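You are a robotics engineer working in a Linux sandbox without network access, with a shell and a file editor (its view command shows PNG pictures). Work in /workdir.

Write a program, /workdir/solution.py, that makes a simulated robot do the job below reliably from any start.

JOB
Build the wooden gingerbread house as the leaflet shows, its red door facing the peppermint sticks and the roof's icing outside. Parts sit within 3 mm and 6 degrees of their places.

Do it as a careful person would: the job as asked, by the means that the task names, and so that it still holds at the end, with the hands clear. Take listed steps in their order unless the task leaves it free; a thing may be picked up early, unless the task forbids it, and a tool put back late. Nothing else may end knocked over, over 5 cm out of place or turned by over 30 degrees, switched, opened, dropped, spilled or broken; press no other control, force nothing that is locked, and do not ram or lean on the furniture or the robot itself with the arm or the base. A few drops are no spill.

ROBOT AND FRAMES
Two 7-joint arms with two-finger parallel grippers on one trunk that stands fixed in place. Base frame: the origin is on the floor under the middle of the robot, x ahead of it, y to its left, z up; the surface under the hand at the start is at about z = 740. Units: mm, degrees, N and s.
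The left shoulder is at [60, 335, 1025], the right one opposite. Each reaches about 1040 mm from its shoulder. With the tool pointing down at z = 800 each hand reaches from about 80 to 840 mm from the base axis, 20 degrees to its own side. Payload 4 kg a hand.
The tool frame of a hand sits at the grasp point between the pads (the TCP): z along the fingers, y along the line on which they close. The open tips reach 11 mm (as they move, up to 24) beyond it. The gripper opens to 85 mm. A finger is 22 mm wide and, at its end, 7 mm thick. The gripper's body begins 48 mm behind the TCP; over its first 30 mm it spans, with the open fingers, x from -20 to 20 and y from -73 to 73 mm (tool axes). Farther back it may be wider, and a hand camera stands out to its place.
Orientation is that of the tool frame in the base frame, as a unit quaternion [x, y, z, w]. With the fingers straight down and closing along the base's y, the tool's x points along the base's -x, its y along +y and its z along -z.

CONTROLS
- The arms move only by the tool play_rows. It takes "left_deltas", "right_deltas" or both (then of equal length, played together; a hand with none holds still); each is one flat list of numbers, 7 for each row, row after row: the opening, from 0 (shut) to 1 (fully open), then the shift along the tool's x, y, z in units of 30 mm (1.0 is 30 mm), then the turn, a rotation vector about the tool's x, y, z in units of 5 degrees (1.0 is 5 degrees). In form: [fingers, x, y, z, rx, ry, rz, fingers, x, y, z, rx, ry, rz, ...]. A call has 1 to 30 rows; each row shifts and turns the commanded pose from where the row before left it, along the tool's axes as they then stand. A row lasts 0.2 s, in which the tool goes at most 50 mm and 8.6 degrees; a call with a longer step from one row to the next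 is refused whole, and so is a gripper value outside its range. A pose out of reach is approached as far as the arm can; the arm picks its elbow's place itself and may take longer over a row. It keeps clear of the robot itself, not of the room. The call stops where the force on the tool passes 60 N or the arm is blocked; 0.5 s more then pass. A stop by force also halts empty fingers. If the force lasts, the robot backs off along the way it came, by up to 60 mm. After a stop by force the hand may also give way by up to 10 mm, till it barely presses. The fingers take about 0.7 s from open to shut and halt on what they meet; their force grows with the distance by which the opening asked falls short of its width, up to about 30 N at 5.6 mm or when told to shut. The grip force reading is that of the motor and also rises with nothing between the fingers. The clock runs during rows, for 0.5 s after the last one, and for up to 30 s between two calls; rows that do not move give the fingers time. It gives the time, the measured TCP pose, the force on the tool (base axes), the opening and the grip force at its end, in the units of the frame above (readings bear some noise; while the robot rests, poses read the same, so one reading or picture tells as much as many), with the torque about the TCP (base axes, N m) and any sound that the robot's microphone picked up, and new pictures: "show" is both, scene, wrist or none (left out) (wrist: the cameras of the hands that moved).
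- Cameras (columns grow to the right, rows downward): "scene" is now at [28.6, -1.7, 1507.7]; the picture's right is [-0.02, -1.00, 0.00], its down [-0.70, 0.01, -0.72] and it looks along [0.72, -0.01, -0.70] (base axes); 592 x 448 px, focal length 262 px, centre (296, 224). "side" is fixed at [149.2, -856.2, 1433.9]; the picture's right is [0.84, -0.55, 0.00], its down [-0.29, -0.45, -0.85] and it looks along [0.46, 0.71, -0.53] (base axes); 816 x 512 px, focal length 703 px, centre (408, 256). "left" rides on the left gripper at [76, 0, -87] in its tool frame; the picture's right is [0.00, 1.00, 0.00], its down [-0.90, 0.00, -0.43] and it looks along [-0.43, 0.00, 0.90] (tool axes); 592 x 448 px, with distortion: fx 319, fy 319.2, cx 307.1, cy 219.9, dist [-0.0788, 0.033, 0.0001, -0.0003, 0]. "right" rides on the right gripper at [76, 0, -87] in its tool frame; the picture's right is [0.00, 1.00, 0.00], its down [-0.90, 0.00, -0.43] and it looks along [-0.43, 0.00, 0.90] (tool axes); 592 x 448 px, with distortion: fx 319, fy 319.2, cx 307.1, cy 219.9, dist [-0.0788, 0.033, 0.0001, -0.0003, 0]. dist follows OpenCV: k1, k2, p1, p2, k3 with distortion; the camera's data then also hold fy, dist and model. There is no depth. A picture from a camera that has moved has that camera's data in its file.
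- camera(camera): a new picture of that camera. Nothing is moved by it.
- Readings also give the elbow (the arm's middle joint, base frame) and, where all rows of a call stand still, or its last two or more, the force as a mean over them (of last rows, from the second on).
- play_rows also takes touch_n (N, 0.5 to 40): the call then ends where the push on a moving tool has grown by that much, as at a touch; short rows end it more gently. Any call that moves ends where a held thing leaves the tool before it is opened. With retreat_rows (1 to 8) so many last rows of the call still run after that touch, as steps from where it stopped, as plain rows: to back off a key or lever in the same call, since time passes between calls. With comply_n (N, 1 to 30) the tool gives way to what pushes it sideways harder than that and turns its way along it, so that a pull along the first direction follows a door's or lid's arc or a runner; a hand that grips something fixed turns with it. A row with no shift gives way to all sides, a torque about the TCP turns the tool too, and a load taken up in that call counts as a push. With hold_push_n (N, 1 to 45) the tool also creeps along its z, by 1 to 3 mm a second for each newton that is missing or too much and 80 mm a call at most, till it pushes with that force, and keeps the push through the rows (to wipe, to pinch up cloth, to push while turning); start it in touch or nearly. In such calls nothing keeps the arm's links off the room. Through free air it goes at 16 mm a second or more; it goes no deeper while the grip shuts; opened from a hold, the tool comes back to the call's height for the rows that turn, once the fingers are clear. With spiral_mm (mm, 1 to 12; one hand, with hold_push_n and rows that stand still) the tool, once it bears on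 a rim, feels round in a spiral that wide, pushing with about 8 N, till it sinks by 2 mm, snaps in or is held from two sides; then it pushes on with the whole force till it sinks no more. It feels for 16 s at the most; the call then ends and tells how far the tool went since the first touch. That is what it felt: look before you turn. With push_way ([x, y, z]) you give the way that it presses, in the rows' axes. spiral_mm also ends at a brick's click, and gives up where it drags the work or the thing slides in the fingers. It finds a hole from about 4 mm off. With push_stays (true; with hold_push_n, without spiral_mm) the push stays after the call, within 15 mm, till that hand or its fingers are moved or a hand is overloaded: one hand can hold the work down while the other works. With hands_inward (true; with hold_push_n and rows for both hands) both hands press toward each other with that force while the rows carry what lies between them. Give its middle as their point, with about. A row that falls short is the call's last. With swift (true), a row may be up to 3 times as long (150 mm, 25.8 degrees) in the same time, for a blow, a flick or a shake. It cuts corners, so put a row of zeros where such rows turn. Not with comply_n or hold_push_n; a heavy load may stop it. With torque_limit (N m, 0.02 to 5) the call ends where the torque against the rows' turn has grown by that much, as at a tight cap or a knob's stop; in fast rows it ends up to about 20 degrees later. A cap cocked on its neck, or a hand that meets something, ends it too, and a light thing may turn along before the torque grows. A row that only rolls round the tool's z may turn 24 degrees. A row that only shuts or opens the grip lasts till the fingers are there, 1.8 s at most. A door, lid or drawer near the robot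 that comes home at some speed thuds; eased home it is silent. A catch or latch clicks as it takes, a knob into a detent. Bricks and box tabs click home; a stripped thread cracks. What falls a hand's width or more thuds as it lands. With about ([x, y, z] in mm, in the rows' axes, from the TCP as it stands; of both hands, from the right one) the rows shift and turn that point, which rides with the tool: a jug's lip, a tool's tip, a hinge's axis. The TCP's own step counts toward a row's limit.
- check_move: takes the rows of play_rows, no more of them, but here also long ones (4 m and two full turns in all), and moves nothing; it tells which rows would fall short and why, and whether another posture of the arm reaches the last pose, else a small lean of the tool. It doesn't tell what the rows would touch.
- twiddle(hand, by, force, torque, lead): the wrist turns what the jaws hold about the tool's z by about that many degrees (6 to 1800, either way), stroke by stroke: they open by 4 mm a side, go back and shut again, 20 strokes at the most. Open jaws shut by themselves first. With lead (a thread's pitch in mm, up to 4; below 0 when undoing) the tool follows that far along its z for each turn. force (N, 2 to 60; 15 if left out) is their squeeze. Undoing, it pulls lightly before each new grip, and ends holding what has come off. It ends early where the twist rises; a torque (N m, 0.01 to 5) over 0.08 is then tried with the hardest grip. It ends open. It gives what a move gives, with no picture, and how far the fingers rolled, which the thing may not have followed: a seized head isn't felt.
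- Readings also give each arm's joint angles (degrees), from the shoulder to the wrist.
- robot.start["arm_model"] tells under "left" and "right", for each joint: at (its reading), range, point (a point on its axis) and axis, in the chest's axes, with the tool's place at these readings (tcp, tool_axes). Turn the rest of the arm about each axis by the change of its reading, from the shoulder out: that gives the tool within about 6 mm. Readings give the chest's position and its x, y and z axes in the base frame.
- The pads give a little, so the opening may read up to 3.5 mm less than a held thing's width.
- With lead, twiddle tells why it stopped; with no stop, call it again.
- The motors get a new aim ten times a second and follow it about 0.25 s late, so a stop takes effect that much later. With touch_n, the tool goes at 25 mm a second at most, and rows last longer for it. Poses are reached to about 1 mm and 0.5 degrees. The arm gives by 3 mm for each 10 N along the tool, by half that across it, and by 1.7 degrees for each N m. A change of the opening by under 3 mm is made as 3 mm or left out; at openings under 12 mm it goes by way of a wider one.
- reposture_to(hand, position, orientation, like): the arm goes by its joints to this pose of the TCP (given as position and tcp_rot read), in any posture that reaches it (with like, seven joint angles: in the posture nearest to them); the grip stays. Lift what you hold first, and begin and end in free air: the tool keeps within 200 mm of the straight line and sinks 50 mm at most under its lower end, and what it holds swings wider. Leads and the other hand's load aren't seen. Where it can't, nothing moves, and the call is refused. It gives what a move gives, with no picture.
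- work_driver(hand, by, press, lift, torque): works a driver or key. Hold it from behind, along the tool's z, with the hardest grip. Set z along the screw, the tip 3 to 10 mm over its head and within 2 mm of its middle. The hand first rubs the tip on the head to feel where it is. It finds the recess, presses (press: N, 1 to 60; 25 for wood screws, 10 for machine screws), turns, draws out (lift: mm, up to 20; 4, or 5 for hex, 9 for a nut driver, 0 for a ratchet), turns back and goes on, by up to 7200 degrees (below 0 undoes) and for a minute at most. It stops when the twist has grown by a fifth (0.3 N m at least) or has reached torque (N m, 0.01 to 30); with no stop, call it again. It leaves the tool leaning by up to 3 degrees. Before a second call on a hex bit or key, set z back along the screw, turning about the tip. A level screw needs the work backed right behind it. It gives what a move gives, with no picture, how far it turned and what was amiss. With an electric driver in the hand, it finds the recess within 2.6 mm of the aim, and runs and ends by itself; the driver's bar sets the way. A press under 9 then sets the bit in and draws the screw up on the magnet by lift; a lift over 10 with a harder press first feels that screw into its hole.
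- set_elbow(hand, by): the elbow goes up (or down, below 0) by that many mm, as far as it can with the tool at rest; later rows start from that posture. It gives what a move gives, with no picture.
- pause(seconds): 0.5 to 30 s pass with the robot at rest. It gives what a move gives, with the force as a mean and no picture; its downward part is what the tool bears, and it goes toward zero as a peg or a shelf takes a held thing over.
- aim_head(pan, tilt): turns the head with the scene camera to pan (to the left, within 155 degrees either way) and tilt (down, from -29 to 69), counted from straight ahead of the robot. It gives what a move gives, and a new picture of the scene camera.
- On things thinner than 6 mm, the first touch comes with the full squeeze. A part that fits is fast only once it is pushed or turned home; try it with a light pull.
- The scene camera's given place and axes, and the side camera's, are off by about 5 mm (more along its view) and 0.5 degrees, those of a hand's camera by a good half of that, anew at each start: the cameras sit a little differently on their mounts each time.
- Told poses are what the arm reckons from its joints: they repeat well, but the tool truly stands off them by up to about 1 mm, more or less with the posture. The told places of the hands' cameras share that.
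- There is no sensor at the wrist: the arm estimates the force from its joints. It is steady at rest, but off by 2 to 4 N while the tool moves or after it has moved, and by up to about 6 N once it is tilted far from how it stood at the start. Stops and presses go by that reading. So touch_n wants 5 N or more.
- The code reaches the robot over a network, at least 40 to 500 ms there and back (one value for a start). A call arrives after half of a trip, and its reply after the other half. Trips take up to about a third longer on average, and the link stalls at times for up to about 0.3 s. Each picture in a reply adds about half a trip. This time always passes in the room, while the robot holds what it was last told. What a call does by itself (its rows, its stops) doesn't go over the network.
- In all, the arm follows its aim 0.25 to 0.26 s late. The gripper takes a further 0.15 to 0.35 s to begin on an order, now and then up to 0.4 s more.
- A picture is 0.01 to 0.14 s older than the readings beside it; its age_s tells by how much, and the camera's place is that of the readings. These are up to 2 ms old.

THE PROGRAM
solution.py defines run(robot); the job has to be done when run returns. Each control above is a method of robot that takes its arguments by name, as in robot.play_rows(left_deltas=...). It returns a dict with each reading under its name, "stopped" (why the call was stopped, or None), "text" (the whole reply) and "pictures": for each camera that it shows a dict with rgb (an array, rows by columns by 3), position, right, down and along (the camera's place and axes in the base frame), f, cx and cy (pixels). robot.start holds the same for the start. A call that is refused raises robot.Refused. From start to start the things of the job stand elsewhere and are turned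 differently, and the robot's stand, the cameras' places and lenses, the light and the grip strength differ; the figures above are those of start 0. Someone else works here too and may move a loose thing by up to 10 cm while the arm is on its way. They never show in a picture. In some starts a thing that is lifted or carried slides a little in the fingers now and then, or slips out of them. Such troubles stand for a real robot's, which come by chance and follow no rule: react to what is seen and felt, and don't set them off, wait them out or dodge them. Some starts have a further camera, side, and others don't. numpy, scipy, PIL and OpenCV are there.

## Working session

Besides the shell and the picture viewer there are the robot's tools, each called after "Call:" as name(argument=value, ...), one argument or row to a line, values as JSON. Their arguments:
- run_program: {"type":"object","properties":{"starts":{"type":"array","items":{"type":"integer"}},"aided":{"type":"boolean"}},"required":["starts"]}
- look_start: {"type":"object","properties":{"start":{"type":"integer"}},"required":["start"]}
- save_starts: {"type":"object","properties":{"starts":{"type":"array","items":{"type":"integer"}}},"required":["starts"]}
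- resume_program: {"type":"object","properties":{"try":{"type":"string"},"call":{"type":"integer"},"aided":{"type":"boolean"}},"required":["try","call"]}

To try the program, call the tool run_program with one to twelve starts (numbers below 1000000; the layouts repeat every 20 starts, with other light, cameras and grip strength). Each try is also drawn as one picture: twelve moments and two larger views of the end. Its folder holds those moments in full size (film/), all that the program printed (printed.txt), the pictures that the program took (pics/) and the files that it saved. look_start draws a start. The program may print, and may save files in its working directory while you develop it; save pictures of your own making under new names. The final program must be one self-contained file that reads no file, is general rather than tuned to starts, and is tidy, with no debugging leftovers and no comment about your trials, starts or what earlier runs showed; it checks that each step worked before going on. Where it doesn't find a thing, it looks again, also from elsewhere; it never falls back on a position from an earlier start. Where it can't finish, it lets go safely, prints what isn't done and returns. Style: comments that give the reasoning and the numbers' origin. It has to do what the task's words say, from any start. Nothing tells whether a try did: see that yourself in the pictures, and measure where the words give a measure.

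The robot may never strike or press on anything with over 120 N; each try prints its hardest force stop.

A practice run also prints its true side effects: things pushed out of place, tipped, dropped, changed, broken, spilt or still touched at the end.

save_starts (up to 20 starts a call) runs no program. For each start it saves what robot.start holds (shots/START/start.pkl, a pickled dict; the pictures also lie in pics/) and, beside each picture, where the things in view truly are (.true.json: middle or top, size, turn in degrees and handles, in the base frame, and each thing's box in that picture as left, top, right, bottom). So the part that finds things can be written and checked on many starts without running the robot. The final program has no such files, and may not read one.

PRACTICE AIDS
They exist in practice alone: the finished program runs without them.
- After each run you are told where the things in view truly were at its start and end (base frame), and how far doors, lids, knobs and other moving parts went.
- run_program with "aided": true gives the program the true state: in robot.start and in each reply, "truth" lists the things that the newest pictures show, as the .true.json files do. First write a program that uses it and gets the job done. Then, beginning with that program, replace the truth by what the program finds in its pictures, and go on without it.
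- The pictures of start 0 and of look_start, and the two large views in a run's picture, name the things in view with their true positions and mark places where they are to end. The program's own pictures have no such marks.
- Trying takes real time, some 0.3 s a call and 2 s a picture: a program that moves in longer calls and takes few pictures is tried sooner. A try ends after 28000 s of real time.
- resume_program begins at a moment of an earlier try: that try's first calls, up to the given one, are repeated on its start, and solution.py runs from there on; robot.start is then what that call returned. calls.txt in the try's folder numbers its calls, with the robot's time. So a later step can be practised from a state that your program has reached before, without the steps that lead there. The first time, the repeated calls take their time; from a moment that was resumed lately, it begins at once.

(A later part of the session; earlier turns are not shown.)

```bash
cd /workdir && cat src/g_job.py
```

```text
# ---------------------------------------------------------------- the job

class Job(Bench):
    """Building the house, and putting right what goes wrong on the way."""

    # ------------------------------------------------------------ picking

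    def take(self, arm, part, grasp):
        """Comes along the tool's axis to the grasp and shuts the fingers on the part; backs off if that fails."""
        goal = part.pose @ grasp.pose
        arm.move(goal @ shift(z=-45))
        touched = arm.move(goal @ shift(z=-10), step=5, touch=10) or arm.move(goal, step=4, touch=10)
        short = pose_step(inverse(arm.at) @ goal)
        if not touched or short[2] < 1.5:
            arm.grip(0)
            # The opening tells whether they hold it as planned; it reads up to 3.5 mm too little.
            if -3.5 < arm.width - grasp.width < 3:
                # The pads centre the part and square it up; along them it stays as it was.
                local = step_pose(short * (1, 0, 1, 0, 1, 0)) @ inverse(grasp.pose)
                part.parent, part.local, part.state = arm.hand, local, 'held'
                arm.load, arm.grasp = part, grasp
                return
            arm.grip(grasp.opening)
        arm.move(goal @ shift(z=-50), step=10)
        raise Trouble('the fingers did not get hold of the %s' % part.name)

    def pick(self, part):
        """Draws a part out of its block."""
        arm = self.arm_for(part.middle)
        grasp = placing_grasps(part, arm.side)[0]
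        arm.opening = grasp.opening
        view = self.go_over(arm, part.block, lambda: part.pose @ grasp.pose @ shift(z=-50))
        if not self.seems_home(part, [view]):
            if not self.verify(arm, part, [view]):
                return
            arm.opening = grasp.opening
            self.go_over(arm, part.block, lambda: part.pose @ grasp.pose @ shift(z=-50))
        self.take(arm, part, grasp)
        arm.move(lifted(arm.at, TAB + 8), step=7)

    def fitting_grasps(self, arm, part):
        """The grasps that a loose part's neighbours leave room for, each with a merit, the best first."""
        def room(tool, width):
            return self.gap(arm, part.pose @ tool, 2, width, [part])

        def lean(tool):
            return np.degrees(np.arccos(np.clip(-part.pose[2, :3] @ tool[:3, 2], -1, 1)))

        def deepened(tool, width):
            for deeper in (tool @ shift(z=depth) for depth in (12, 8, 5, 3.5, 2.5, 1.5)):
                if room(deeper, width) > 0.3 and (area := hold(part, deeper, width)) > 20:
                    return deeper, area
            return tool, 0

        # A placing grasp spares the hand-over. Any other is the better the more of the pads bears on the
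        # part, the nearer it is to the part's middle, and the more the fingers have left to open.
        rated = [(2.5 - abs(arm.outward_yaw(part.pose @ grasp.pose) - 90) / 900, grasp)
                 for grasp in placing_grasps(part, arm.side)
                 if lean(grasp.pose) < 55 and room(grasp.pose, grasp.width) > 1]
        for tool, width in shallow_grasps(part):
            if lean(tool) < 62 and room(tool, width) > 0.3:
                tool, area = deepened(tool, width)
                lever = np.linalg.norm(apply(tool, (0, 0, finger_tip(width))) - part.shape.middle)
                merit = min(area, 120) / 120 - lever / 200 + min(85 - width, 10) / 10
                rated += [(merit, Grasp(tool @ turn(z=roll), min(85, width + 18), width)) for roll in (0, 180) if area]
        return sorted(((merit - lean(grasp.pose) / 70, grasp) for merit, grasp in rated), key=lambda pair: -pair[0])

    def loose_grasps(self, arm, part):
        """The grasps with which a loose part can be got at and lifted, the most promising first."""
        others, rated = [body for body in self.kit.bodies if body is not part], []
        for merit, grasp in self.fitting_grasps(arm, part):
            # There are hundreds much alike, so only the best 30 of each width are looked into.
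            if sum(other.width == grasp.width for _, other in rated) >= 30:
                continue
            tool = part.pose @ grasp.pose
            # The fingers come as wide as there is room for; their tips may all but graze the ground.
            for opening in (grasp.opening, min(grasp.opening, grasp.width + 11), min(grasp.opening, grasp.width + 6)):
                spare = min(self.gap(arm, tool @ shift(z=-back), 5, opening, [part]) for back in (3, 12, 25, 50))
                if spare > 1.5 and clearance(gripper(round(opening)), tool, [part], 1) > 0.5:
                    break
            else:
                continue
            grasp = grasp._replace(opening=opening)
            snag = min(clearance(part.shape, pose(share * way_out(part, grasp)) @ part.pose, others, 0)
                       for share in (0.4, 0.7, 1))
            if snag > -5 and self.open_above(arm, tool @ shift(z=-50), 6, opening):
                # The more room there is, also for the other hand to take it over, the better.
                # After a trouble chance has a say, so that the same grasp isn't tried over and over.
                merit += spare / 8 + min(opening - grasp.width, 14) / 20 + snag / 5
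                merit += room_to_take_over(part, grasp, -arm.side) / 10 - abs(arm.outward_yaw(tool) - 90) / 600
                rated.append((merit + self.random.normal(0, 0.1 * part.troubles), grasp))
        return ranked(rated)

    def fetch(self, part):
        """Picks up a loose part, by whatever grasp fits it as it lies."""
        arm = self.arm_for(part.middle)
        part.is_pinpointed = False
        grasps = self.loose_grasps(arm, part)
        # Failing a useful grasp, any will do to lay it down where there is room; each third time it's dragged instead.
        makeshifts = grasps[:15] if part.troubles % 3 else []
        for grasp in itertools.chain(itertools.islice(useful(part, grasps, arm.side), 30), makeshifts):
            arm.opening = grasp.opening
            if self.try_travel(arm, part.pose @ grasp.pose @ shift(z=-50), then=[part.pose @ grasp.pose]):
                break
        else:
            return self.drag(arm, part)
        # From here the camera's errors weigh least; but a single view says little about depth.
        before, view = part.pose, self.look(arm)
        fit = Fit(part, [view], self.kit.bodies, (1.2, 1.2, 0.4, 0.3, 0.3, 0.6), pose(part.middle))
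        if fit.count < 25 or fit.match < GOOD_MATCH:
            part.put(before, None)
            if fit.count >= 25 and fit.match < 0.3:
                raise Trouble('the %s no longer lies where it did' % part.name)
        self.take(arm, part, grasp)
        arm.move(pose(way_out(part, grasp)) @ arm.at, step=7)

    def poke(self, arm, part, point, normal, way):
        """Brings the shut fingertips against a part at this point of a face, then moves them by `way`."""
        arm.opening = 0
        corners = [(x, y, finger_tip(0)) for x in (-11, 11) for y in (-6.5, 6.5)]
        leans = [(0, 0), *circle(0, 0, 25, 8), *circle(0, 0, 45, 12), *circle(0, 0, 60, 12)]
        for lean, yaw in itertools.product(leans, (90, 0, 180)):
            tool = hand_pose((0, 0, 0), arm.side * yaw, lean)
            tips = apply(tool, corners)
            tool = pose(point - tips[tips @ normal < (tips @ normal).min() + 1].mean(0)) @ tool
            start = pose(10 * normal) @ tool
            stroke_poses = (start @ shift(z=-25), start, tool, pose(way / 2) @ tool, pose(way) @ tool)
            if (clearance(gripper(0), start, [part], 8) > 7.5 and self.open_above(arm, start @ shift(z=-50), 6, 0)
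                    and all(self.gap(arm, T, 3, 0, [part]) > 2.5 for T in stroke_poses)
                    and self.try_travel(arm, start @ shift(z=-50), then=[start])):
                arm.move(start, step=10)
                if normal[2] > 0.5:
                    # From the touch, each mm deeper makes some 3 N, with which friction takes the part along.
                    # A free part follows at 8 N; one that has stayed behind may be wedged and gets up to 20.
                    arm.move(pose(-4 * normal) @ tool, step=2, touch=5)
                    pressing = pose(-np.clip(1.5 + part.troubles, 2.5, 7) * normal) @ arm.at
                    arm.move(pressing, pose(way) @ pressing, step=3, touch=35)
                else:
                    arm.move(tool, pose(way) @ tool, step=3, touch=10)
                arm.move(pose(12 * normal) @ arm.at, pose(12 * normal) @ arm.at @ shift(z=-50), step=10)
                return True
        return False

    def drag_ways(self, arm, part):
        """Free level ways for a loose part: first those at whose end a grasp fits, then those toward more room."""
        lying, others = part.pose, [body for body in self.kit.bodies if body is not part]
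        standing = [body for body in others if isinstance(body, Part)]
        points = apply(lying, part.shape.skin[0][:400]) + 2 * UP

        def overlap(way):
            return sum((body.shape.heights(apply(inverse(body.pose), points + way)) < -1).mean() for body in others)

        def merit(way):
            off_board = max(0, abs(apply(inverse(self.kit.board.pose), part.middle + way)[0]) - 110)
            room = clearance(part.shape, pose(way) @ lying, standing, 40) - off_board
            return room / 12 - np.linalg.norm(way) / 150 + self.random.normal(0, 0.2 + 0.1 * part.troubles)

        ways = [self.kit.base.pose[:3, :2] @ way for length in (30, 60, 90, 120) for way in circle(0, 0, length, 12)]
        ways = ranked([(merit(way), way) for way in ways
                       if max(map(overlap, np.linspace(0, way, 12))) < overlap(0) + 0.02])
        for way in ways[:16]:
            part.put(pose(way) @ lying, None)
            fits = any(useful(part, self.loose_grasps(arm, part), arm.side))
            part.put(lying, None)
            if fits:
                yield way
        yield from ways[:8]

    def drag(self, arm, part):
        """No grasp fits the part where it lies, so it is pushed by an edge, or else drawn by its top."""
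        points, normals = apply(part.pose, part.shape.skin[0]), part.shape.skin[1] @ part.pose[:3, :3].T
        for way in self.drag_ways(arm, part):
            # The nearer the finger is to the line through the part's middle, the less the part turns.
            order = np.argsort(np.linalg.norm(np.cross(points - part.middle, unit(way)), axis=1))
            pushing = order[normals[order] @ unit(way) < -0.7]
            # A drawing finger slips ahead a little, so the top has to go on for 10 mm before it.
            goes_on = part.shape.heights(apply(inverse(part.pose), points + 10 * unit(way) - 3 * UP)) < 0
            drawing = order[(goes_on & (normals[:, 2] > 0.6))[order]]
            if any(self.poke(arm, part, points[k], normals[k], way) for k in (*pushing[:12:2], *drawing[:120:15])):
                part.put(pose(0.9 * way) @ part.pose, None)
                raise Trouble('the %s had to be moved clear' % part.name)
        raise Trouble('no finger gets at the %s' % part.name)

    # ------------------------------------------------------------ from hand to hand

    def meetings(self, giver, grasp):
        """Poses of the held part at which the other hand can take it: the hands lean alike, each to its own side."""
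        part = giver.load
        first, second = inverse(part.local), grasp.pose
        inward = unit(first[:3, 2] - second[:3, 2])
        down = first[:3, 2] + second[:3, 2] - 0.05 * first[:3, 0]
        down = unit(down - inward * (down @ inward))
        level = pose(rotation=[giver.side * np.cross(inward, down), -giver.side * inward, -down])
        level = level @ pose(-part.shape.middle)
        others, hand = [body for body in self.kit.bodies if body is not part], gripper(round(grasp.opening))
        shapes = ((part.shape, np.eye(4)), (giver.hand.shape, first), (hand, second), (hand, second @ shift(z=-90)))

        def free(T):
            return all(clearance(shape, lifted(T, height) @ local, others, 25) >= 25
                       for height in (0, 45, 90) for shape, local in shapes)

        # The part is held as low as may be, and over the board, in case it falls.
        swings = [(0, 0, 0), (0, -20, 0), (0, 0, 25), (0, 0, -25), (20, 0, 0), (-20, 0, 0)]
        for swing in np.roll(swings, part.earlier_troubles - part.troubles, 0):     # after a trouble, another one first
            spots = (self.kit.board.pose @ shift(x, y, z) @ turn(*swing) @ level for z in range(70, 330, 20)
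                     for y in (0, giver.side * 130, -giver.side * 130) for x in (-60, 30, 90))
            yield from itertools.islice(filter(free, spots), 8)

    def hand_over(self, giver):
        """Passes the part to the other hand, which takes it for placing, or else so that it can pass it back."""
        part, taker = giver.load, self.other(giver)
        held = giver.grasp._replace(pose=inverse(part.local))
        grasps = takeovers(part, held, taker.side)[:3] or stopgaps(part, held, giver.side)
        if not grasps:
            self.set_down(giver)
            raise Trouble('the %s had to be laid down another way round' % part.name)

        def meet(T, grasp):
            approach = T @ grasp.pose @ shift(z=-90)
            return (taker.can_follow(self.routes(taker, approach)[0], [T @ grasp.pose])
                    and self.try_travel(giver, T @ inverse(part.local))
                    and self.try_travel(taker, part.pose @ grasp.pose @ shift(z=-90)))

        for grasp in grasps:
            taker.opening = grasp.opening
            if any(meet(T, grasp) for T in self.meetings(giver, grasp)):
                break
        else:
            giver.is_wound_up = True
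            raise Trouble('the hands cannot meet to pass the %s' % part.name)

        planned = part.pose @ grasp.pose

        def check_room():
            # The meeting place has 25 mm to spare round both hands, and no more.
            is_far = max(apart(planned, part.pose @ grasp.pose)) > 20
            if is_far or room_between(held._replace(pose=inverse(part.local)), grasp) < 2:
                raise Trouble('the %s has moved in the fingers' % part.name)

        try:
            views = [self.look(giver), self.look(taker)]
            if not self.pinpoint(part, views):
                raise Trouble('the %s is not seen in the fingers' % part.name)
            # It may have been found in another of its like turns.
            grasp = min((grasp._replace(pose=turn(z=yaw) @ grasp.pose) for yaw in part.turns),
                        key=lambda like: apart(part.pose @ like.pose, taker.at)[1])
            check_room()
            taker.move(part.pose @ grasp.pose @ shift(z=-45))
            views.append(self.look(taker))
            Fit(part, views, self.kit.bodies, (1, 1, 1, 1, 1, 1), part.pose @ pose(part.shape.middle))
            # The giver's views tell how the part is turned; where it is for the taker, the taker's own tell better.
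< truncated lines 254-287 >
...across, down), across, down])
        moves = [(0, 0, 0.25), (0, 0, 1.5), *((0, slide, 1) for slide in (4, 8, 12, 16))]
        if part.kind == 'gable':        # it is held so deep that it can slide to the ground, which drags it aside
            moves += [(aside, ROOM - 1, 1) for aside in range(-21, 22, 7)]
        for aside, slide, swing in moves:
            part.put(pose(frame[:3, :3] @ (aside, 0, slide)) @ held, arm.hand)
            swing = 0.25 if part.kind == 'gumdrop' else swing       # it is too round to show a turn
            fit = Fit(part, [view], self.kit.bodies, (2 if aside else 0.3, 0.3, 2, 0.3, swing, 0.3), frame)
            needs_proof = slide > 0 or swing > 1 and abs(fit.step[4]) < 1.6
            # A plate's long edges fit at any slide; only its few cross edges pin that down, so they count extra.
            pinned = min(fit.information[2, 2], 20) / 100
            rated.append((fit.match + pinned - 0.08 * needs_proof, part.pose if fit.match > 0.5 else held))
        seen = ranked(rated)[0]
        part.put(seen, arm.hand)
        before = self.kit.base.pose
        self.follow(self.kit.base, view)
        if apart(before, self.kit.base.pose)[0] > 8:
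            raise Trouble('the snow base has been moved')
        return held[2, 3] - seen[2, 3]

    def choose_place(self, arm, part):
        """Of the part's like poses on the base, the one that leaves the opened hand most room."""
        def cost(place):
            tool = self.kit.base.pose @ place @ inverse(part.local)
            yaw = arm.outward_yaw(tool)
            return abs(yaw - 80) / 100 + (yaw < -25) * 20 - self.gap(arm, tool, 8, arm.grasp.opening, [self.kit.base])
        return min((part.place @ turn(z=yaw) for yaw in part.turns), key=cost)

    def let_go(self, arm, place, opening):
        part, arm.load = arm.load, None
        part.parent, part.local, part.state = self.kit.base, place, 'placed'
        arm.grip(opening)

    def insert(self, arm, part):
        """Sets a part's tab, peg or tenon into its hole."""
        base, place = self.kit.base, self.choose_place(arm, part)
        depth = 27 if part.kind == 'chimney' else TAB

        def tool(height, aside=(0, 0), yaw=0.0):
            return base.pose @ shift(*aside, height) @ place @ turn(z=yaw) @ inverse(part.local)

        # A wall has only 1 mm to spare on each side between the gables, so it comes down askew, and so far
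        # inward that its end can't catch on a gable's edge as it is squared. The ornaments come down a little
        # outward, away from the roof's overhang and the gables' hooks.
        askew = 30 * arm.side * (part.kind == 'wall')
        away = unit(place[:2, 3] - (HOUSE_X, 0)) * dict(wall=-16, stick=12, tree=12, gumdrop=12).get(part.kind, 0)
        self.go_over(arm, base, lambda: tool(depth + ROOM, away, askew))
        arm.move(tool(arm.at[2, 3] - tool(0)[2, 3], away, askew), tool(depth + ROOM, away, askew), step=20)
        arm.move(tool(depth + ROOM, away), tool(depth + ROOM), step=10, swing=5)
        slid = self.look_at_load(arm)

        def feel(aside):
            """Lowers the part till it touches; gives how far above home it is if it never slid."""
            start = min(arm.at[2, 3] - tool(0)[2, 3], depth + 10)
            if not arm.move(tool(start + 1, aside), tool(depth + 4, aside), step=4, touch=8):
                arm.move(tool(depth + 2, aside), tool(-4 - max(slid, 0), aside), step=3, touch=8)
            return arm.at[2, 3] - tool(0)[2, 3] + slid

        # Chamfers lead it in from 1.2 mm off, so the tries lie 1.8 mm apart. If it has slid down the
        # fingers, home feels like the rim; then the touches on the true rim tell the two apart.
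        tries = [(0, 0), (0, 0), *circle(0, 0, 1.8, 6), *circle(0, 0, 3.4, 10), (0, 0)]
        touches = []
        while tries:
            aside = tries.pop(0)
            height = feel(aside)
            touches.append((height, aside))
            rim = max(depth - 1, *(touch[0] for touch in touches))
            if height < rim - 7.5:
                break
            deepest, there = min(touches, key=lambda touch: touch[0])
            if len(touches) == 1 and height < TAB - 3:
                tries.insert(0, 4 * unit(place[:2, 0] * np.sign(place[:2, 0] @ (away + 0.1))))
            elif deepest < rim - 7.5 and len(touches) < 30:
                tries.insert(0, there)
            arm.move(lifted(arm.at, depth + 4), step=7)
        else:
            # Its hold was misjudged; passing it from hand to hand measures that anew.
            arm.grasp = arm.grasp._replace(for_placing=False)
            arm.move(tool(depth + ROOM), tool(depth + ROOM, away), tool(depth + ROOM, away, askew), step=7, swing=5)
            raise Trouble('the %s does not go into its hole' % part.name)
        self.let_go(arm, place, arm.grasp.opening)
        arm.move(arm.at @ shift(z=-50), step=15)

    def lay_roof(self, arm, part):
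        """Stands a panel in the hooks and lowers it on one finger, since the other would be trapped under it."""
        base, side = self.kit.base, np.sign(part.place[1, 3])

        def tool(height):
            # 1 mm up the slope, from where it slides into the hooks by itself.
            return base.pose @ roof_place(side, 75) @ shift(0.6, 0, height + 0.8) @ inverse(part.local)

        self.go_over(arm, base, lambda: tool(30))
        arm.move(tool(30), step=20)
        slid = self.look_at_load(arm)
        if not arm.move(tool(20), tool(10), step=4, touch=6):
            arm.move(tool(6), tool(-6 - max(slid, 0)), step=2, touch=5)
        # The hooks' tips are 6 mm above their corners.
        if arm.at[2, 3] - tool(0)[2, 3] > 4:
            arm.grasp = arm.grasp._replace(for_placing=part.troubles % 3 < 2)
            arm.move(tool(30), step=7)
            raise Trouble('the %s does not go down into the hooks' % part.name)
        standing = base.pose @ roof_place(side, 75)
        grip = inverse(standing) @ arm.at
        self.let_go(arm, part.place, 24)
        # The upper edge rests on the inner pad, ever nearer its tip. The second panel falls the last
        # 7 degrees, as the finger would otherwise press on the first.
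        arc = [(68, 21), (60, 13), (53, 9), (47, 6), (42, 6), (40, 6)]
        if sum(other.kind == 'roof' for other in self.kit.on(base)) > 1:
            arc = arc[:4]
        waypoints = []
        for slope, overlap in arc:
            edge = apply(inverse(roof_place(side, 75)) @ roof_place(side, slope), (PLATE / 2, 0, ROOF_LENGTH - TAB))
            position = (edge[0] - 24 / 2, grip[1, 3], edge[2] + finger_tip(24) - overlap)
            waypoints.append(standing @ pose(position, grip[:3, :3]))
        arm.move(*waypoints, step=4)
        arm.move(arm.at @ shift(z=-11), step=3)
        arm.move(lifted(arm.at, 50), step=15)

    def straighten(self, part):
        """A gable has 6 degrees of play in its slot and stays leaning once it is past 4; a finger pushes it back."""
        home, part.is_pinpointed = self.kit.base.pose @ part.place, False
        normal = home[:3, 0] * np.sign(home[:3, 0] @ part.pose[:3, 2])
        # A roof panel drags the other gable along, so under one the two are left to share the lean.
        is_roofed = any(p.kind == 'roof' and p.off(self.kit.base.pose @ p.place)[0] < 20 for p in self.kit.parts)
        arm = self.arm_for(part.middle + (0, 50 * (-1) ** part.troubles, 0))
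        # Under the roof only its lower half and its hooks can be got at.
        for y, z in ((0, 100), (48 * arm.side, 45), (0, 60), (74 * arm.side, 65), (0, 15)):
            upright = apply(home, (0, y, z)) + normal * PLATE / 2
            leaning = normal * (normal @ (apply(part.pose, (0, y, z)) - apply(home, (0, y, z))) + 1)
            if self.poke(arm, part, upright + leaning, normal, -leaning * (0.6 if is_roofed else 1)):
                part.parent, part.local, part.state = self.kit.base, part.place, 'placed'
                if self.verify(arm, part, [self.look(arm)]):
                    return
                break
        raise Trouble('the %s still leans' % part.name)

    # ------------------------------------------------------------ the whole

    def prepare(self, attempt):
        """Finds the kit and calibrates the hands' cameras on it; later attempts look with the head turned."""
        self.clear_hands()
        reply = self.robot.aim_head(pan=(0, 20, -20)[attempt % 3], tilt=52) if attempt else self.robot.start
        self.find_base(reply['pictures'])
        for arm in self.arms:
            self.park(arm)
        self.calibrate(self.right)
        self.lay_out(self.kit.base.pose)
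        self.park(self.right)
        self.calibrate(self.left, self.kit.base.pose)

    def inspect(self):
        """Looks the house over from three sides; what isn't in its place afterwards counts as loose or lost."""
        base = self.kit.base
        arm = self.left if self.left.at[1, 3] - base.middle[1] < base.middle[1] - self.right.at[1, 3] else self.right
        self.park(self.other(arm))
        if arm.is_wound_up:
            self.park(arm)
        views = self.look_round(arm, apply(base.pose, (0, 0, 40)), (260, 320, 380))
        self.follow(base, views[0])
        # Under the roof a wall can neither be seen well nor get out of its slot.
        roofed = sum(part.kind == 'roof' for part in self.kit.on(base)) == 2
        return all(self.verify(arm, part, views) for part in self.kit.on(base) if not (roofed and part.kind == 'wall'))

    def advance(self, part):
        """Takes the part one step toward its place."""
        if part.state != 'held':
            part.earlier_troubles = part.troubles
        if part.state == 'waiting':
            self.pick(part)
        elif part.state == 'lost':
            self.find(part)
        elif part.state == 'loose':
            mm, degrees = part.off(self.kit.base.pose @ part.place)
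            if not part.is_pinpointed:
                self.look_closely(part, self.close_views(self.arm_for(part.middle), part))
            elif part.kind == 'gable' and mm < 8 and degrees < 8:
                self.straighten(part)
            else:
                self.fetch(part)
        else:
            arm = self.left if self.left.load is part else self.right
            self.park(self.other(arm))
            if part.troubles > part.earlier_troubles + 3:
                return self.set_down(arm)
            if arm.is_wound_up and (part.troubles > part.earlier_troubles or arm.joints[5] < 0):
                self.park(arm)
            if not arm.grasp.for_placing:
                return self.hand_over(arm)
            (self.lay_roof if part.kind == 'roof' else self.insert)(arm, part)
            if not self.verify(arm, part, [self.look(arm)]):
                raise Trouble('the %s does not sit in its place' % part.name)

    def build(self):
        """Works through the leaflet's steps. The house is inspected before the roof goes on,
        before the chimney and at the end; also after each trouble, and once a loose part has been fetched."""
        for attempt in range(6):
            try:
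                self.prepare(attempt)
                break
            except (Trouble, self.robot.Refused) as trouble:
                print('%s; looking again' % trouble)
        else:
            raise Failure('the kit was not found')
        inspected, is_suspect = None, False     # how many parts were still to do when the house was last found sound
        for _ in range(250):                    # two steps a part, and plenty to spare for troubles
            to_do = [part for part in self.kit.parts if part.state != 'placed']
            part = next((arm.load for arm in self.arms if arm.load), to_do[0] if to_do else None)
            state = part.state if part else 'waiting'
            is_stage = not part or state == 'waiting' and part.name in ('right roof panel', 'chimney')
            is_due = is_stage and inspected != len(to_do) or is_suspect and state in ('waiting', 'loose')
            try:
                if is_due and self.kit.on(self.kit.base):
                    is_suspect = not self.inspect()
                    inspected = None if is_suspect else len(to_do)
                elif part:
                    self.advance(part)
                    is_suspect |= state == 'loose' and part.state == 'held'
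                else:
                    return
            except (Trouble, self.robot.Refused) as trouble:
                print('%s; trying again' % trouble)
                part, is_suspect = part or self.kit.parts[-1], True
                part.troubles += 1
                if part.troubles > 16:
                    raise Failure('the %s gave trouble too often' % part.name) from trouble
        raise Failure('the parts do not stay in their places')

    def set_down(self, arm):
        """Lowers what the hand holds onto its side's block, or where that is crowded onto the table, and lets go."""
        part = arm.load
        standing = [body for body in self.kit.parts if body.state in ('waiting', 'placed', 'loose')]
        spots = [apply(self.kit.board.pose, (x, arm.side * y, 40)) for y in (280, 440) for x in (0, -70, 70)]
        spot = max(spots, key=lambda spot: clearance(part.shape, pose(spot - part.middle) @ part.pose, standing, 45))
        # The hand goes upright if it can. However it leans, the wrist (55 mm in radius) stays above the block.
        for tool in (hand_pose(spot, arm.side * 90), hand_pose(spot, arm.yaw_and_lean(arm.at)[0]), arm.at):
            with contextlib.suppress(Shortfall):
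                if self.try_travel(arm, pose(spot - apply(tool @ part.local, part.shape.middle)) @ tool, True):
                    break
        lowest = min(*apply(part.pose, part.shape.corners)[:, 2], arm.linkage(arm.joints)[0][5, 2] - 100)
        arm.move(lifted(arm.at, self.kit.table.pose[2, 3] - lowest), step=5, touch=6)
        arm.move(lifted(arm.at, 3))     # else the opening fingers might drag what they touch
        arm.load, part.state = None, 'loose'
        part.put(part.pose, None)
        arm.grip(arm.grasp.opening)
        arm.move(arm.at @ shift(z=-50), step=15)

    def clear_hands(self):
        """Leaves both hands empty and out of the way. Till the kit is found they stay where they started."""
        for arm in sorted((arm for arm in self.arms if arm.backdrop), key=lambda arm: bool(arm.load)):
            with contextlib.suppress(Trouble, self.robot.Refused):
                if arm.load:
                    self.set_down(arm)
                self.park(arm)


def run(robot):
    job = Job(robot)
    try:
        job.build()
        print('The house is built.')
    except Exception as error:      # whatever has ended the job, the hands must still let go and leave
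        missing = ', '.join(part.name for part in job.kit.parts if part.state != 'placed')
        print('Not finished: %s. Not done: %s.' % (error, missing or 'the last inspection'))
    job.clear_hands()
```

```bash
cd /workdir && cat src/f_job.py
```

```text
# ---------------------------------------------------------------- the bench

GOOD_MATCH = 0.6    # share of edges found: 0.7 to 0.95 where a body is, under 0.4 where it isn't
ROOM = 22.0         # kept free around what is carried; it may have slid 18 mm down the fingers


def lifted(T, height):
    return shift(z=height) @ T


class Bench:
    """The two arms and the kit: getting about without touching anything, and keeping track of things."""

    def __init__(self, robot):
        self.robot = robot
        self.left, self.right = self.arms = [Arm(robot, name) for name in ('left', 'right')]
        self.kit = Kit(shift(500, 0, BASE_Z))
        self.random = np.random.default_rng(0)

    def other(self, arm):
        return self.right if arm is self.left else self.left

    def arm_for(self, point):
        """The arm on this point's side, at ease, once the other is out of its way."""
        arm = self.left if point[1] > self.kit.board.pose[1, 3] else self.right
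        self.park(self.other(arm))
        if arm.is_wound_up:
            self.park(arm)
        return arm

    # ------------------------------------------------------------ getting about

    def gap(self, arm, tool, limit, opening, apart_from=()):
        """How near the hand would come to anything but its load, with the tool at this pose."""
        others = [b for b in (*self.kit.bodies, self.other(arm).hand) if b not in (arm.load, *apart_from)]
        limit = clearance(gripper(round(opening)), tool, others, limit)
        # The house stands only by its own weight, and the lightest brush would put it out of true.
        house = [b for b in others if b.parent is self.kit.base]
        return clearance(knuckles(round(opening)), tool, house, limit + 6) - 6

    def open_above(self, arm, tool, room, opening):
        """Whether the hand has this much room at this pose, and on its way down to it."""
        return all(self.gap(arm, lifted(tool, height), room, opening) >= room for height in (0, 25, 50, 90, 140))

    def relief(self):
        """A map of the heights that a hand has to stay above, in cells of 4 mm; gives its look-up and its top."""
        corner = self.kit.base.pose[:2, 3] - 800

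        def cells(points):
            return tuple(np.clip((points[:, :2] - corner) / 4, 0, 399).astype(int).T)

        heights = np.full((400, 400), self.kit.base.pose[2, 3], np.float32)
        for part in self.kit.parts:
            if part.state not in ('held', 'lost'):
                points = apply(part.pose, np.vstack([part.shape.frame, part.shape.skin[0]]))
                np.maximum.at(heights, cells(points), points[:, 2])
        heights = cv2.dilate(heights, cv2.getStructuringElement(cv2.MORPH_ELLIPSE, (9, 9)))
        return lambda points: heights[cells(points)] + ROOM, heights.max() + ROOM

    def step_clear(self, arm):
        """Steps aside if the hand or its load would come near something on its way up, such as a gable's hook."""
        others = [body for body in self.kit.bodies if body is not arm.load]

        def room(aside):
            ways = [aside / 2 + 5 * UP, *(aside + height * UP for height in range(10, 150, 10))]
            gap = min(self.gap(arm, pose(way) @ arm.at, 10, arm.width) for way in ways)
            if arm.load:
                gap = min(clearance(arm.load.shape, pose(way) @ arm.load.pose, others, gap) for way in ways)
            return gap

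        if room(np.zeros(3)) < 5:
            asides = [vec(x, y, 0) for length in (15, 35, 60) for x, y in circle(0, 0, length, 8)]
            aside = max([np.zeros(3), *asides], key=lambda aside: room(aside) - np.linalg.norm(aside) / 20)
            arm.move(pose(aside + 10 * UP) @ arm.at, step=7)

    def routes(self, arm, goal):
        """Ways to the goal, the best first: straight up, across, and straight down.

        An empty hand crosses above everything. A part is carried as low as there is room, in a bow
        round what stands in the way, so that it has not far to fall if it slips.
        """
        relief, top = self.relief()
        outline = gripper(round(max(arm.opening, arm.width))).frame
        if arm.load:
            outline = np.vstack([outline, apply(arm.load.local, arm.load.shape.frame)])
        line = arm.between(arm.at, goal, 25, 7.5) if arm.load else arm.between(arm.at, goal)
        across = np.cross(UP, goal[:3, 3] - arm.at[:3, 3])
        rated = []
        for bow in (0, 0.15, -0.15, 0.3, -0.3) if arm.load else (0,):
            poses = [pose(across * bow * np.sin(np.pi * s)) @ T for s, T in zip(np.linspace(0, 1, len(line)), line)]
            needs = vec(*(T[2, 3] + ((relief(p) if arm.load else top) - p[:, 2]).max()
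                          for T in poses for p in [apply(T, outline)]))
            needs = np.max([needs, np.r_[arm.at[2, 3], needs[:-1]], np.r_[needs[1:], goal[2, 3]]], axis=0)
            heights = np.minimum(np.maximum.accumulate(needs), np.maximum.accumulate(needs[::-1])[::-1])
            # It stays over the board, well away from the table's edge and the leaflet.
            astray = max(abs(apply(inverse(self.kit.board.pose), T[:3, 3])[0]) for T in poses) - 125
            rated.append((-heights.mean() - 30 * abs(bow) - 3 * max(astray, 0),
                          [lifted(T, height - T[2, 3]) for T, height in zip(poses, heights)] + [goal]))
        return ranked(rated)

    def try_travel(self, arm, goal, stay_high=False, then=(), at_ease=True):
        """Goes to the goal, or to above it, if the arm can get there and on through the poses `then`."""
        self.step_clear(arm)
        other = self.other(arm)
        obstacles = [body for body in (other.hand, other.load, self.kit.backdrop) if body]
        hand = gripper(round(max(arm.opening, arm.width)))
        least = min(12, clearance(hand, arm.at, obstacles, 13) - 1)
        for waypoints in self.routes(arm, goal):
            if (all(clearance(hand, T, obstacles, 12) >= least for T in arm.steps(waypoints, 50, 20))
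                    and arm.can_follow(waypoints, then, at_ease)):
                # A part that slips from a slow hand doesn't roll far.
                arm.move(*waypoints[:-1] if stay_high else waypoints, step=22 if arm.load else 40)
                return True
        return False

    def travel(self, arm, goal, stay_high=False):
        """Like try_travel, but if need be it starts afresh from the easy posture, and at last puts up with strain."""
        if not self.try_travel(arm, goal, stay_high):
            arm.is_wound_up = True
            self.park(arm)
            if not any(self.try_travel(arm, goal, stay_high, at_ease=at_ease) for at_ease in (True, False)):
                raise Trouble('the %s hand cannot get there' % arm.name)

    def park(self, arm):
        """Beside the base, higher than any part, where neither the other arm nor the head's view is hindered.

        Over many moves the joints drift from their easy posture; here they are brought back to it.
        """
        rest = self.kit.board.pose @ hand_pose((20, arm.side * 310, 260), arm.side * 90)
        with contextlib.suppress(Shortfall):
            if apart(arm.at, rest)[0] > 10:
                self.try_travel(arm, rest)
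        if apart(arm.at, rest)[0] > 10:
            arm.is_wound_up = True
            with contextlib.suppress(Shortfall):
                arm.move(lifted(arm.at, max(0, rest[2, 3] + 40 - arm.at[2, 3])))
            if arm.at[2, 3] < self.relief()[1] + 20:
                arm.read(self.robot.set_elbow(hand=arm.name, by=60))
                raise Trouble('the %s hand cannot rise clear of the parts' % arm.name)
        if arm.is_wound_up:
            with contextlib.suppress(self.robot.Refused):       # with a load it may find no way
                arm.reposture(rest)
        if apart(arm.at, rest)[0] > 10 and not self.try_travel(arm, rest, at_ease=False):
            raise Trouble('the %s hand cannot get out of the way' % arm.name)

    # ------------------------------------------------------------ looking

    def look(self, arm):
        view = arm.look()
        view.hands = [Body('hand', each.hand.shape, each.at) for each in self.arms]
        return view

    def look_from(self, arm, yaw, target, distances, part=None):
        """A view of the target from one side, as close and as low as there is room; None if there is none."""
        arm.opening = 85
        obstacles = [b for b in (*self.kit.bodies, self.other(arm).hand) if b is not part]
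        for distance, lean in itertools.product(distances, (20, 0)):
            tool = hand_pose((0, 0, 0), yaw) @ turn(y=-lean)
            tool = pose(target - apply(tool @ Arm.CAMERA, (0, 0, distance))) @ tool
            sight = np.linspace(apply(tool, Arm.CAMERA[:3, 3]), target, 100)[:-8]
            if part and any(b.shape.gap(apply(inverse(b.pose), sight), 1) < 0 for b in obstacles):
                continue
            if self.open_above(arm, tool, 25, 85) and self.try_travel(arm, tool):
                return self.look(arm)
        return None

    def look_round(self, arm, target, distances, part=None, count=3):
        """Views of the target from `count` sides, if there are so many; with a part, from sides that don't hide it."""
        yaws = [arm.side * yaw for yaw in (0, 90, 180, 270)]
        if arm.outward_yaw(arm.at) > 135:
            yaws[:3] = yaws[2::-1]
        views = (self.look_from(arm, yaw, target, distances, part) for yaw in yaws)
        views = list(itertools.islice(filter(None, views), count))
        if not views:
            arm.is_wound_up = True
            raise Trouble('the %s hand finds nowhere to look from' % arm.name)
        return views

    # ------------------------------------------------------------ finding the kit

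    def lay_out(self, where):
        """Sets the model of the kit up round a base at this pose."""
        self.kit = Kit(where)
        for arm in self.arms:
            arm.backdrop = self.kit.backdrop

    def find_base(self, pictures):
        """Finds the base, to some 20 mm, in the first of these pictures that shows it."""
        for picture in pictures.values():
            view, base = View(picture), Body('snow base', self.kit.base.shape, shift(500, 0, BASE_Z))
            view.hands = [arm.hand for arm in self.arms]
            sweep(view, base, [], 300, range(-40, 41, 20), 20)
            if sweep(view, base, [], 24, range(-15, 16, 3), 4) > 0.8:
                return self.lay_out(base.pose)
        raise Trouble('the snow base is not to be seen')

    def calibrate(self, arm, agreed=None):
        """Shows the empty base to the hand's camera from four sides, one of them aslant."""
        base, sightings = self.kit.base, []
        arm.opening = 50
        for yaw, lean, height in ((90, -30, 80), (180, 0, 100), (90, 0, 100), (0, 0, 100)):
            self.travel(arm, base.pose @ hand_pose((0, 0, height), arm.side * yaw, (arm.side * lean, 0)) @ shift(20))
            view = self.look(arm)
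            level = base.pose
            fit = self.follow(base, view, tilt=0.5)
            sightings.append((view, base.pose, fit.information))
            # A ring on the base's white top gives the camera's colour cast.
            white_ring = apply(base.pose, np.insert(circle(0, 0, 65), 2, 0, 1))
            snow = np.median(view.sample(view.project(white_ring), view.raw), 0)
            base.put(pose(base.pose[:3, 3], level[:3, :3]), None)
        if calibrate(arm, base, sightings) > 6:
            raise Trouble('the snow base was moved while the %s camera was looking at it' % arm.name)
        arm.white = 200 * snow / snow.mean()
        # The two arms' told poses differ by a few mm; the second is made to agree with the first.
        if agreed is not None and apart(agreed, base.pose)[0] < 6:
            arm.world = agreed @ inverse(base.pose)
            base.put(agreed, None)

    def follow(self, holder, view, tilt=0.01):
        """Corrects the pose of the base or a block, which stay level, from a hand's view; gives the fit.

        A pose that is off along one axis still explains the edges that run that way. So unless
        a fit is plainly right, the holder is also sought nearby and far off, and the best fit counts.
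        """
        before, parts, rated = holder.pose, self.kit.on(holder), []
        # The white base is plain to see by itself, whatever has befallen the house; a block is told by its parts too.
        riders = [] if holder is self.kit.base else parts

        def fitted(riders):
            fit = Fit(holder, [view], self.kit.bodies, (4, 4, 3, tilt, tilt, 2), riders=riders, reaches=(12, 6, 3))
            return fit if fit.count > 60 else None

        for sweeps in ([], [(24, range(-6, 7, 3), 4)], [(120, range(-30, 31, 10), 12), (16, range(-8, 9, 2), 4)]):
            holder.put(before, None)
            for span, turns, step in sweeps:
                sweep(view, holder, parts, span, turns, step)
            if fit := fitted(riders):
                if fit.match > 0.78:
                    return fit
                rated.append((fit.match, (fit, holder.pose)))
        for fit, T in ranked(rated)[:1]:
            holder.put(T, None)
            # A move takes more proof than a stay. Where a part has left its hole, the bare block still fits.
            if fit.match > (0.5 if apart(before, T)[0] < 3 else 0.68) or (fit := fitted([])) and fit.match > 0.7:
                return fit
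        holder.put(before, None)
        raise Trouble('the %s is not where it was' % holder.name)

    def go_over(self, arm, holder, goal):
        """Travels to above goal() and looks, till the holder has stayed where it was expected."""
        for _ in range(4):
            self.travel(arm, goal(), stay_high=True)
            before, view = holder.pose, self.look(arm)
            try:
                self.follow(holder, view)
                if apart(before, holder.pose)[0] < 10:
                    return view
            except Trouble:     # from higher up, all the ground over which it can have moved is in view
                arm.move(lifted(arm.at, max(0, holder.pose[2, 3] + 320 - arm.at[2, 3])))
                self.follow(holder, self.look(arm))
        raise Trouble('the %s keeps moving' % holder.name)

    # ------------------------------------------------------------ finding parts

    def pinpoint(self, part, views):
        """Corrects the pose of a part that is roughly known; gives whether the views show it."""
        before = part.pose
        fit = best_fit(part, views, self.kit.bodies, [before])
        if fit.match < 0.7 or part.state == 'loose':
            cells = apply(before, part.shape.middle) + np.mgrid[-40:41:4, -40:41:4, -40:41:4].reshape(3, -1).T
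            fit = locate(part, views, self.kit.bodies, cells, [part.pose])
        # The fingers tell that a held part is there, and hide much of it.
        if fit.match > (0.3 if part.state == 'held' and part.off(before)[0] < 5 else 0.5) and fit.count > 30:
            return True
        part.put(before, part.parent)
        return False

    def close_views(self, arm, part):
        return self.look_round(arm, part.middle, (180, 230, 290, 350), part)

    def look_closely(self, part, views):
        """Pinpoints a part that is loose, or may be."""
        part.put(part.pose, None)
        part.state = 'loose'
        part.is_pinpointed = self.pinpoint(part, views)
        if not part.is_pinpointed:
            part.state = 'lost'
        return part.is_pinpointed

    def find(self, part):
        """Searches for a part: round where it was last, then over the whole board and the table about it."""
        board = self.kit.board.pose
        last = np.r_[part.middle[:2], board[2, 3]]
        spots = [apply(board, (x, y, 0)) for x in (-40, 140) for y in (-480, -240, 0, 240, 480)]
        for spot in [last, *sorted(spots, key=lambda spot: np.linalg.norm(spot - last))]:
            arm = self.arm_for(spot)
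            try:
                views = self.look_round(arm, spot, (340, 400))
            except Trouble:
                continue
            # The fall may have shifted the holder on which it landed.
            with contextlib.suppress(Trouble):
                self.follow(min(self.kit.holders, key=lambda holder: np.linalg.norm(holder.middle - spot)), views[0])
            cells = spot + np.mgrid[-200:201:5, -200:201:5, -12:150:5].reshape(3, -1).T
            for _ in range(3):
                fit = locate(part, views, self.kit.bodies, cells)
                seen = part.middle
                resting = -13 < clearance(part.shape, part.pose, self.kit.bodies, 12) < 12
                is_likely = fit.match > 0.4 and fit.count > 30 and resting
                if is_likely and self.look_closely(part, self.close_views(self.arm_for(seen), part)):
                    return
                cells = cells[np.linalg.norm(cells - seen, axis=1) > part.shape.radius]
        raise Failure('the %s is nowhere on the table' % part.name)

    def seems_home(self, part, views):
        """Whether these views show a waiting or placed part in its hole, or too little of it to tell otherwise."""
        home = part.pose
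        fit = Fit(part, views, self.kit.bodies, (1.5, 1.5, 1.5, 2, 2, 2), home @ pose(part.shape.middle))
        mm, degrees = part.off(home)
        part.put(home, part.parent)
        return fit.match > 0.55 and mm < 2.2 and degrees < 4 or fit.count < 12 * len(views)

    def verify(self, arm, part, views):
        """Whether a part is in its hole, by a close look if these views leave a doubt; if not, it is loose or lost."""
        if self.seems_home(part, views) or self.seems_home(part, views := self.close_views(arm, part)):
            return True
        holder, local, state, home = part.parent, part.local, part.state, part.pose
        seen = self.look_closely(part, views)
        mm, degrees = part.off(home)
        if seen and (mm < 2.6 and degrees < 5.2 or state == 'waiting' and mm < 7 and degrees < 8):
            part.parent, part.local, part.state = holder, local, state
        return part.state == state
```

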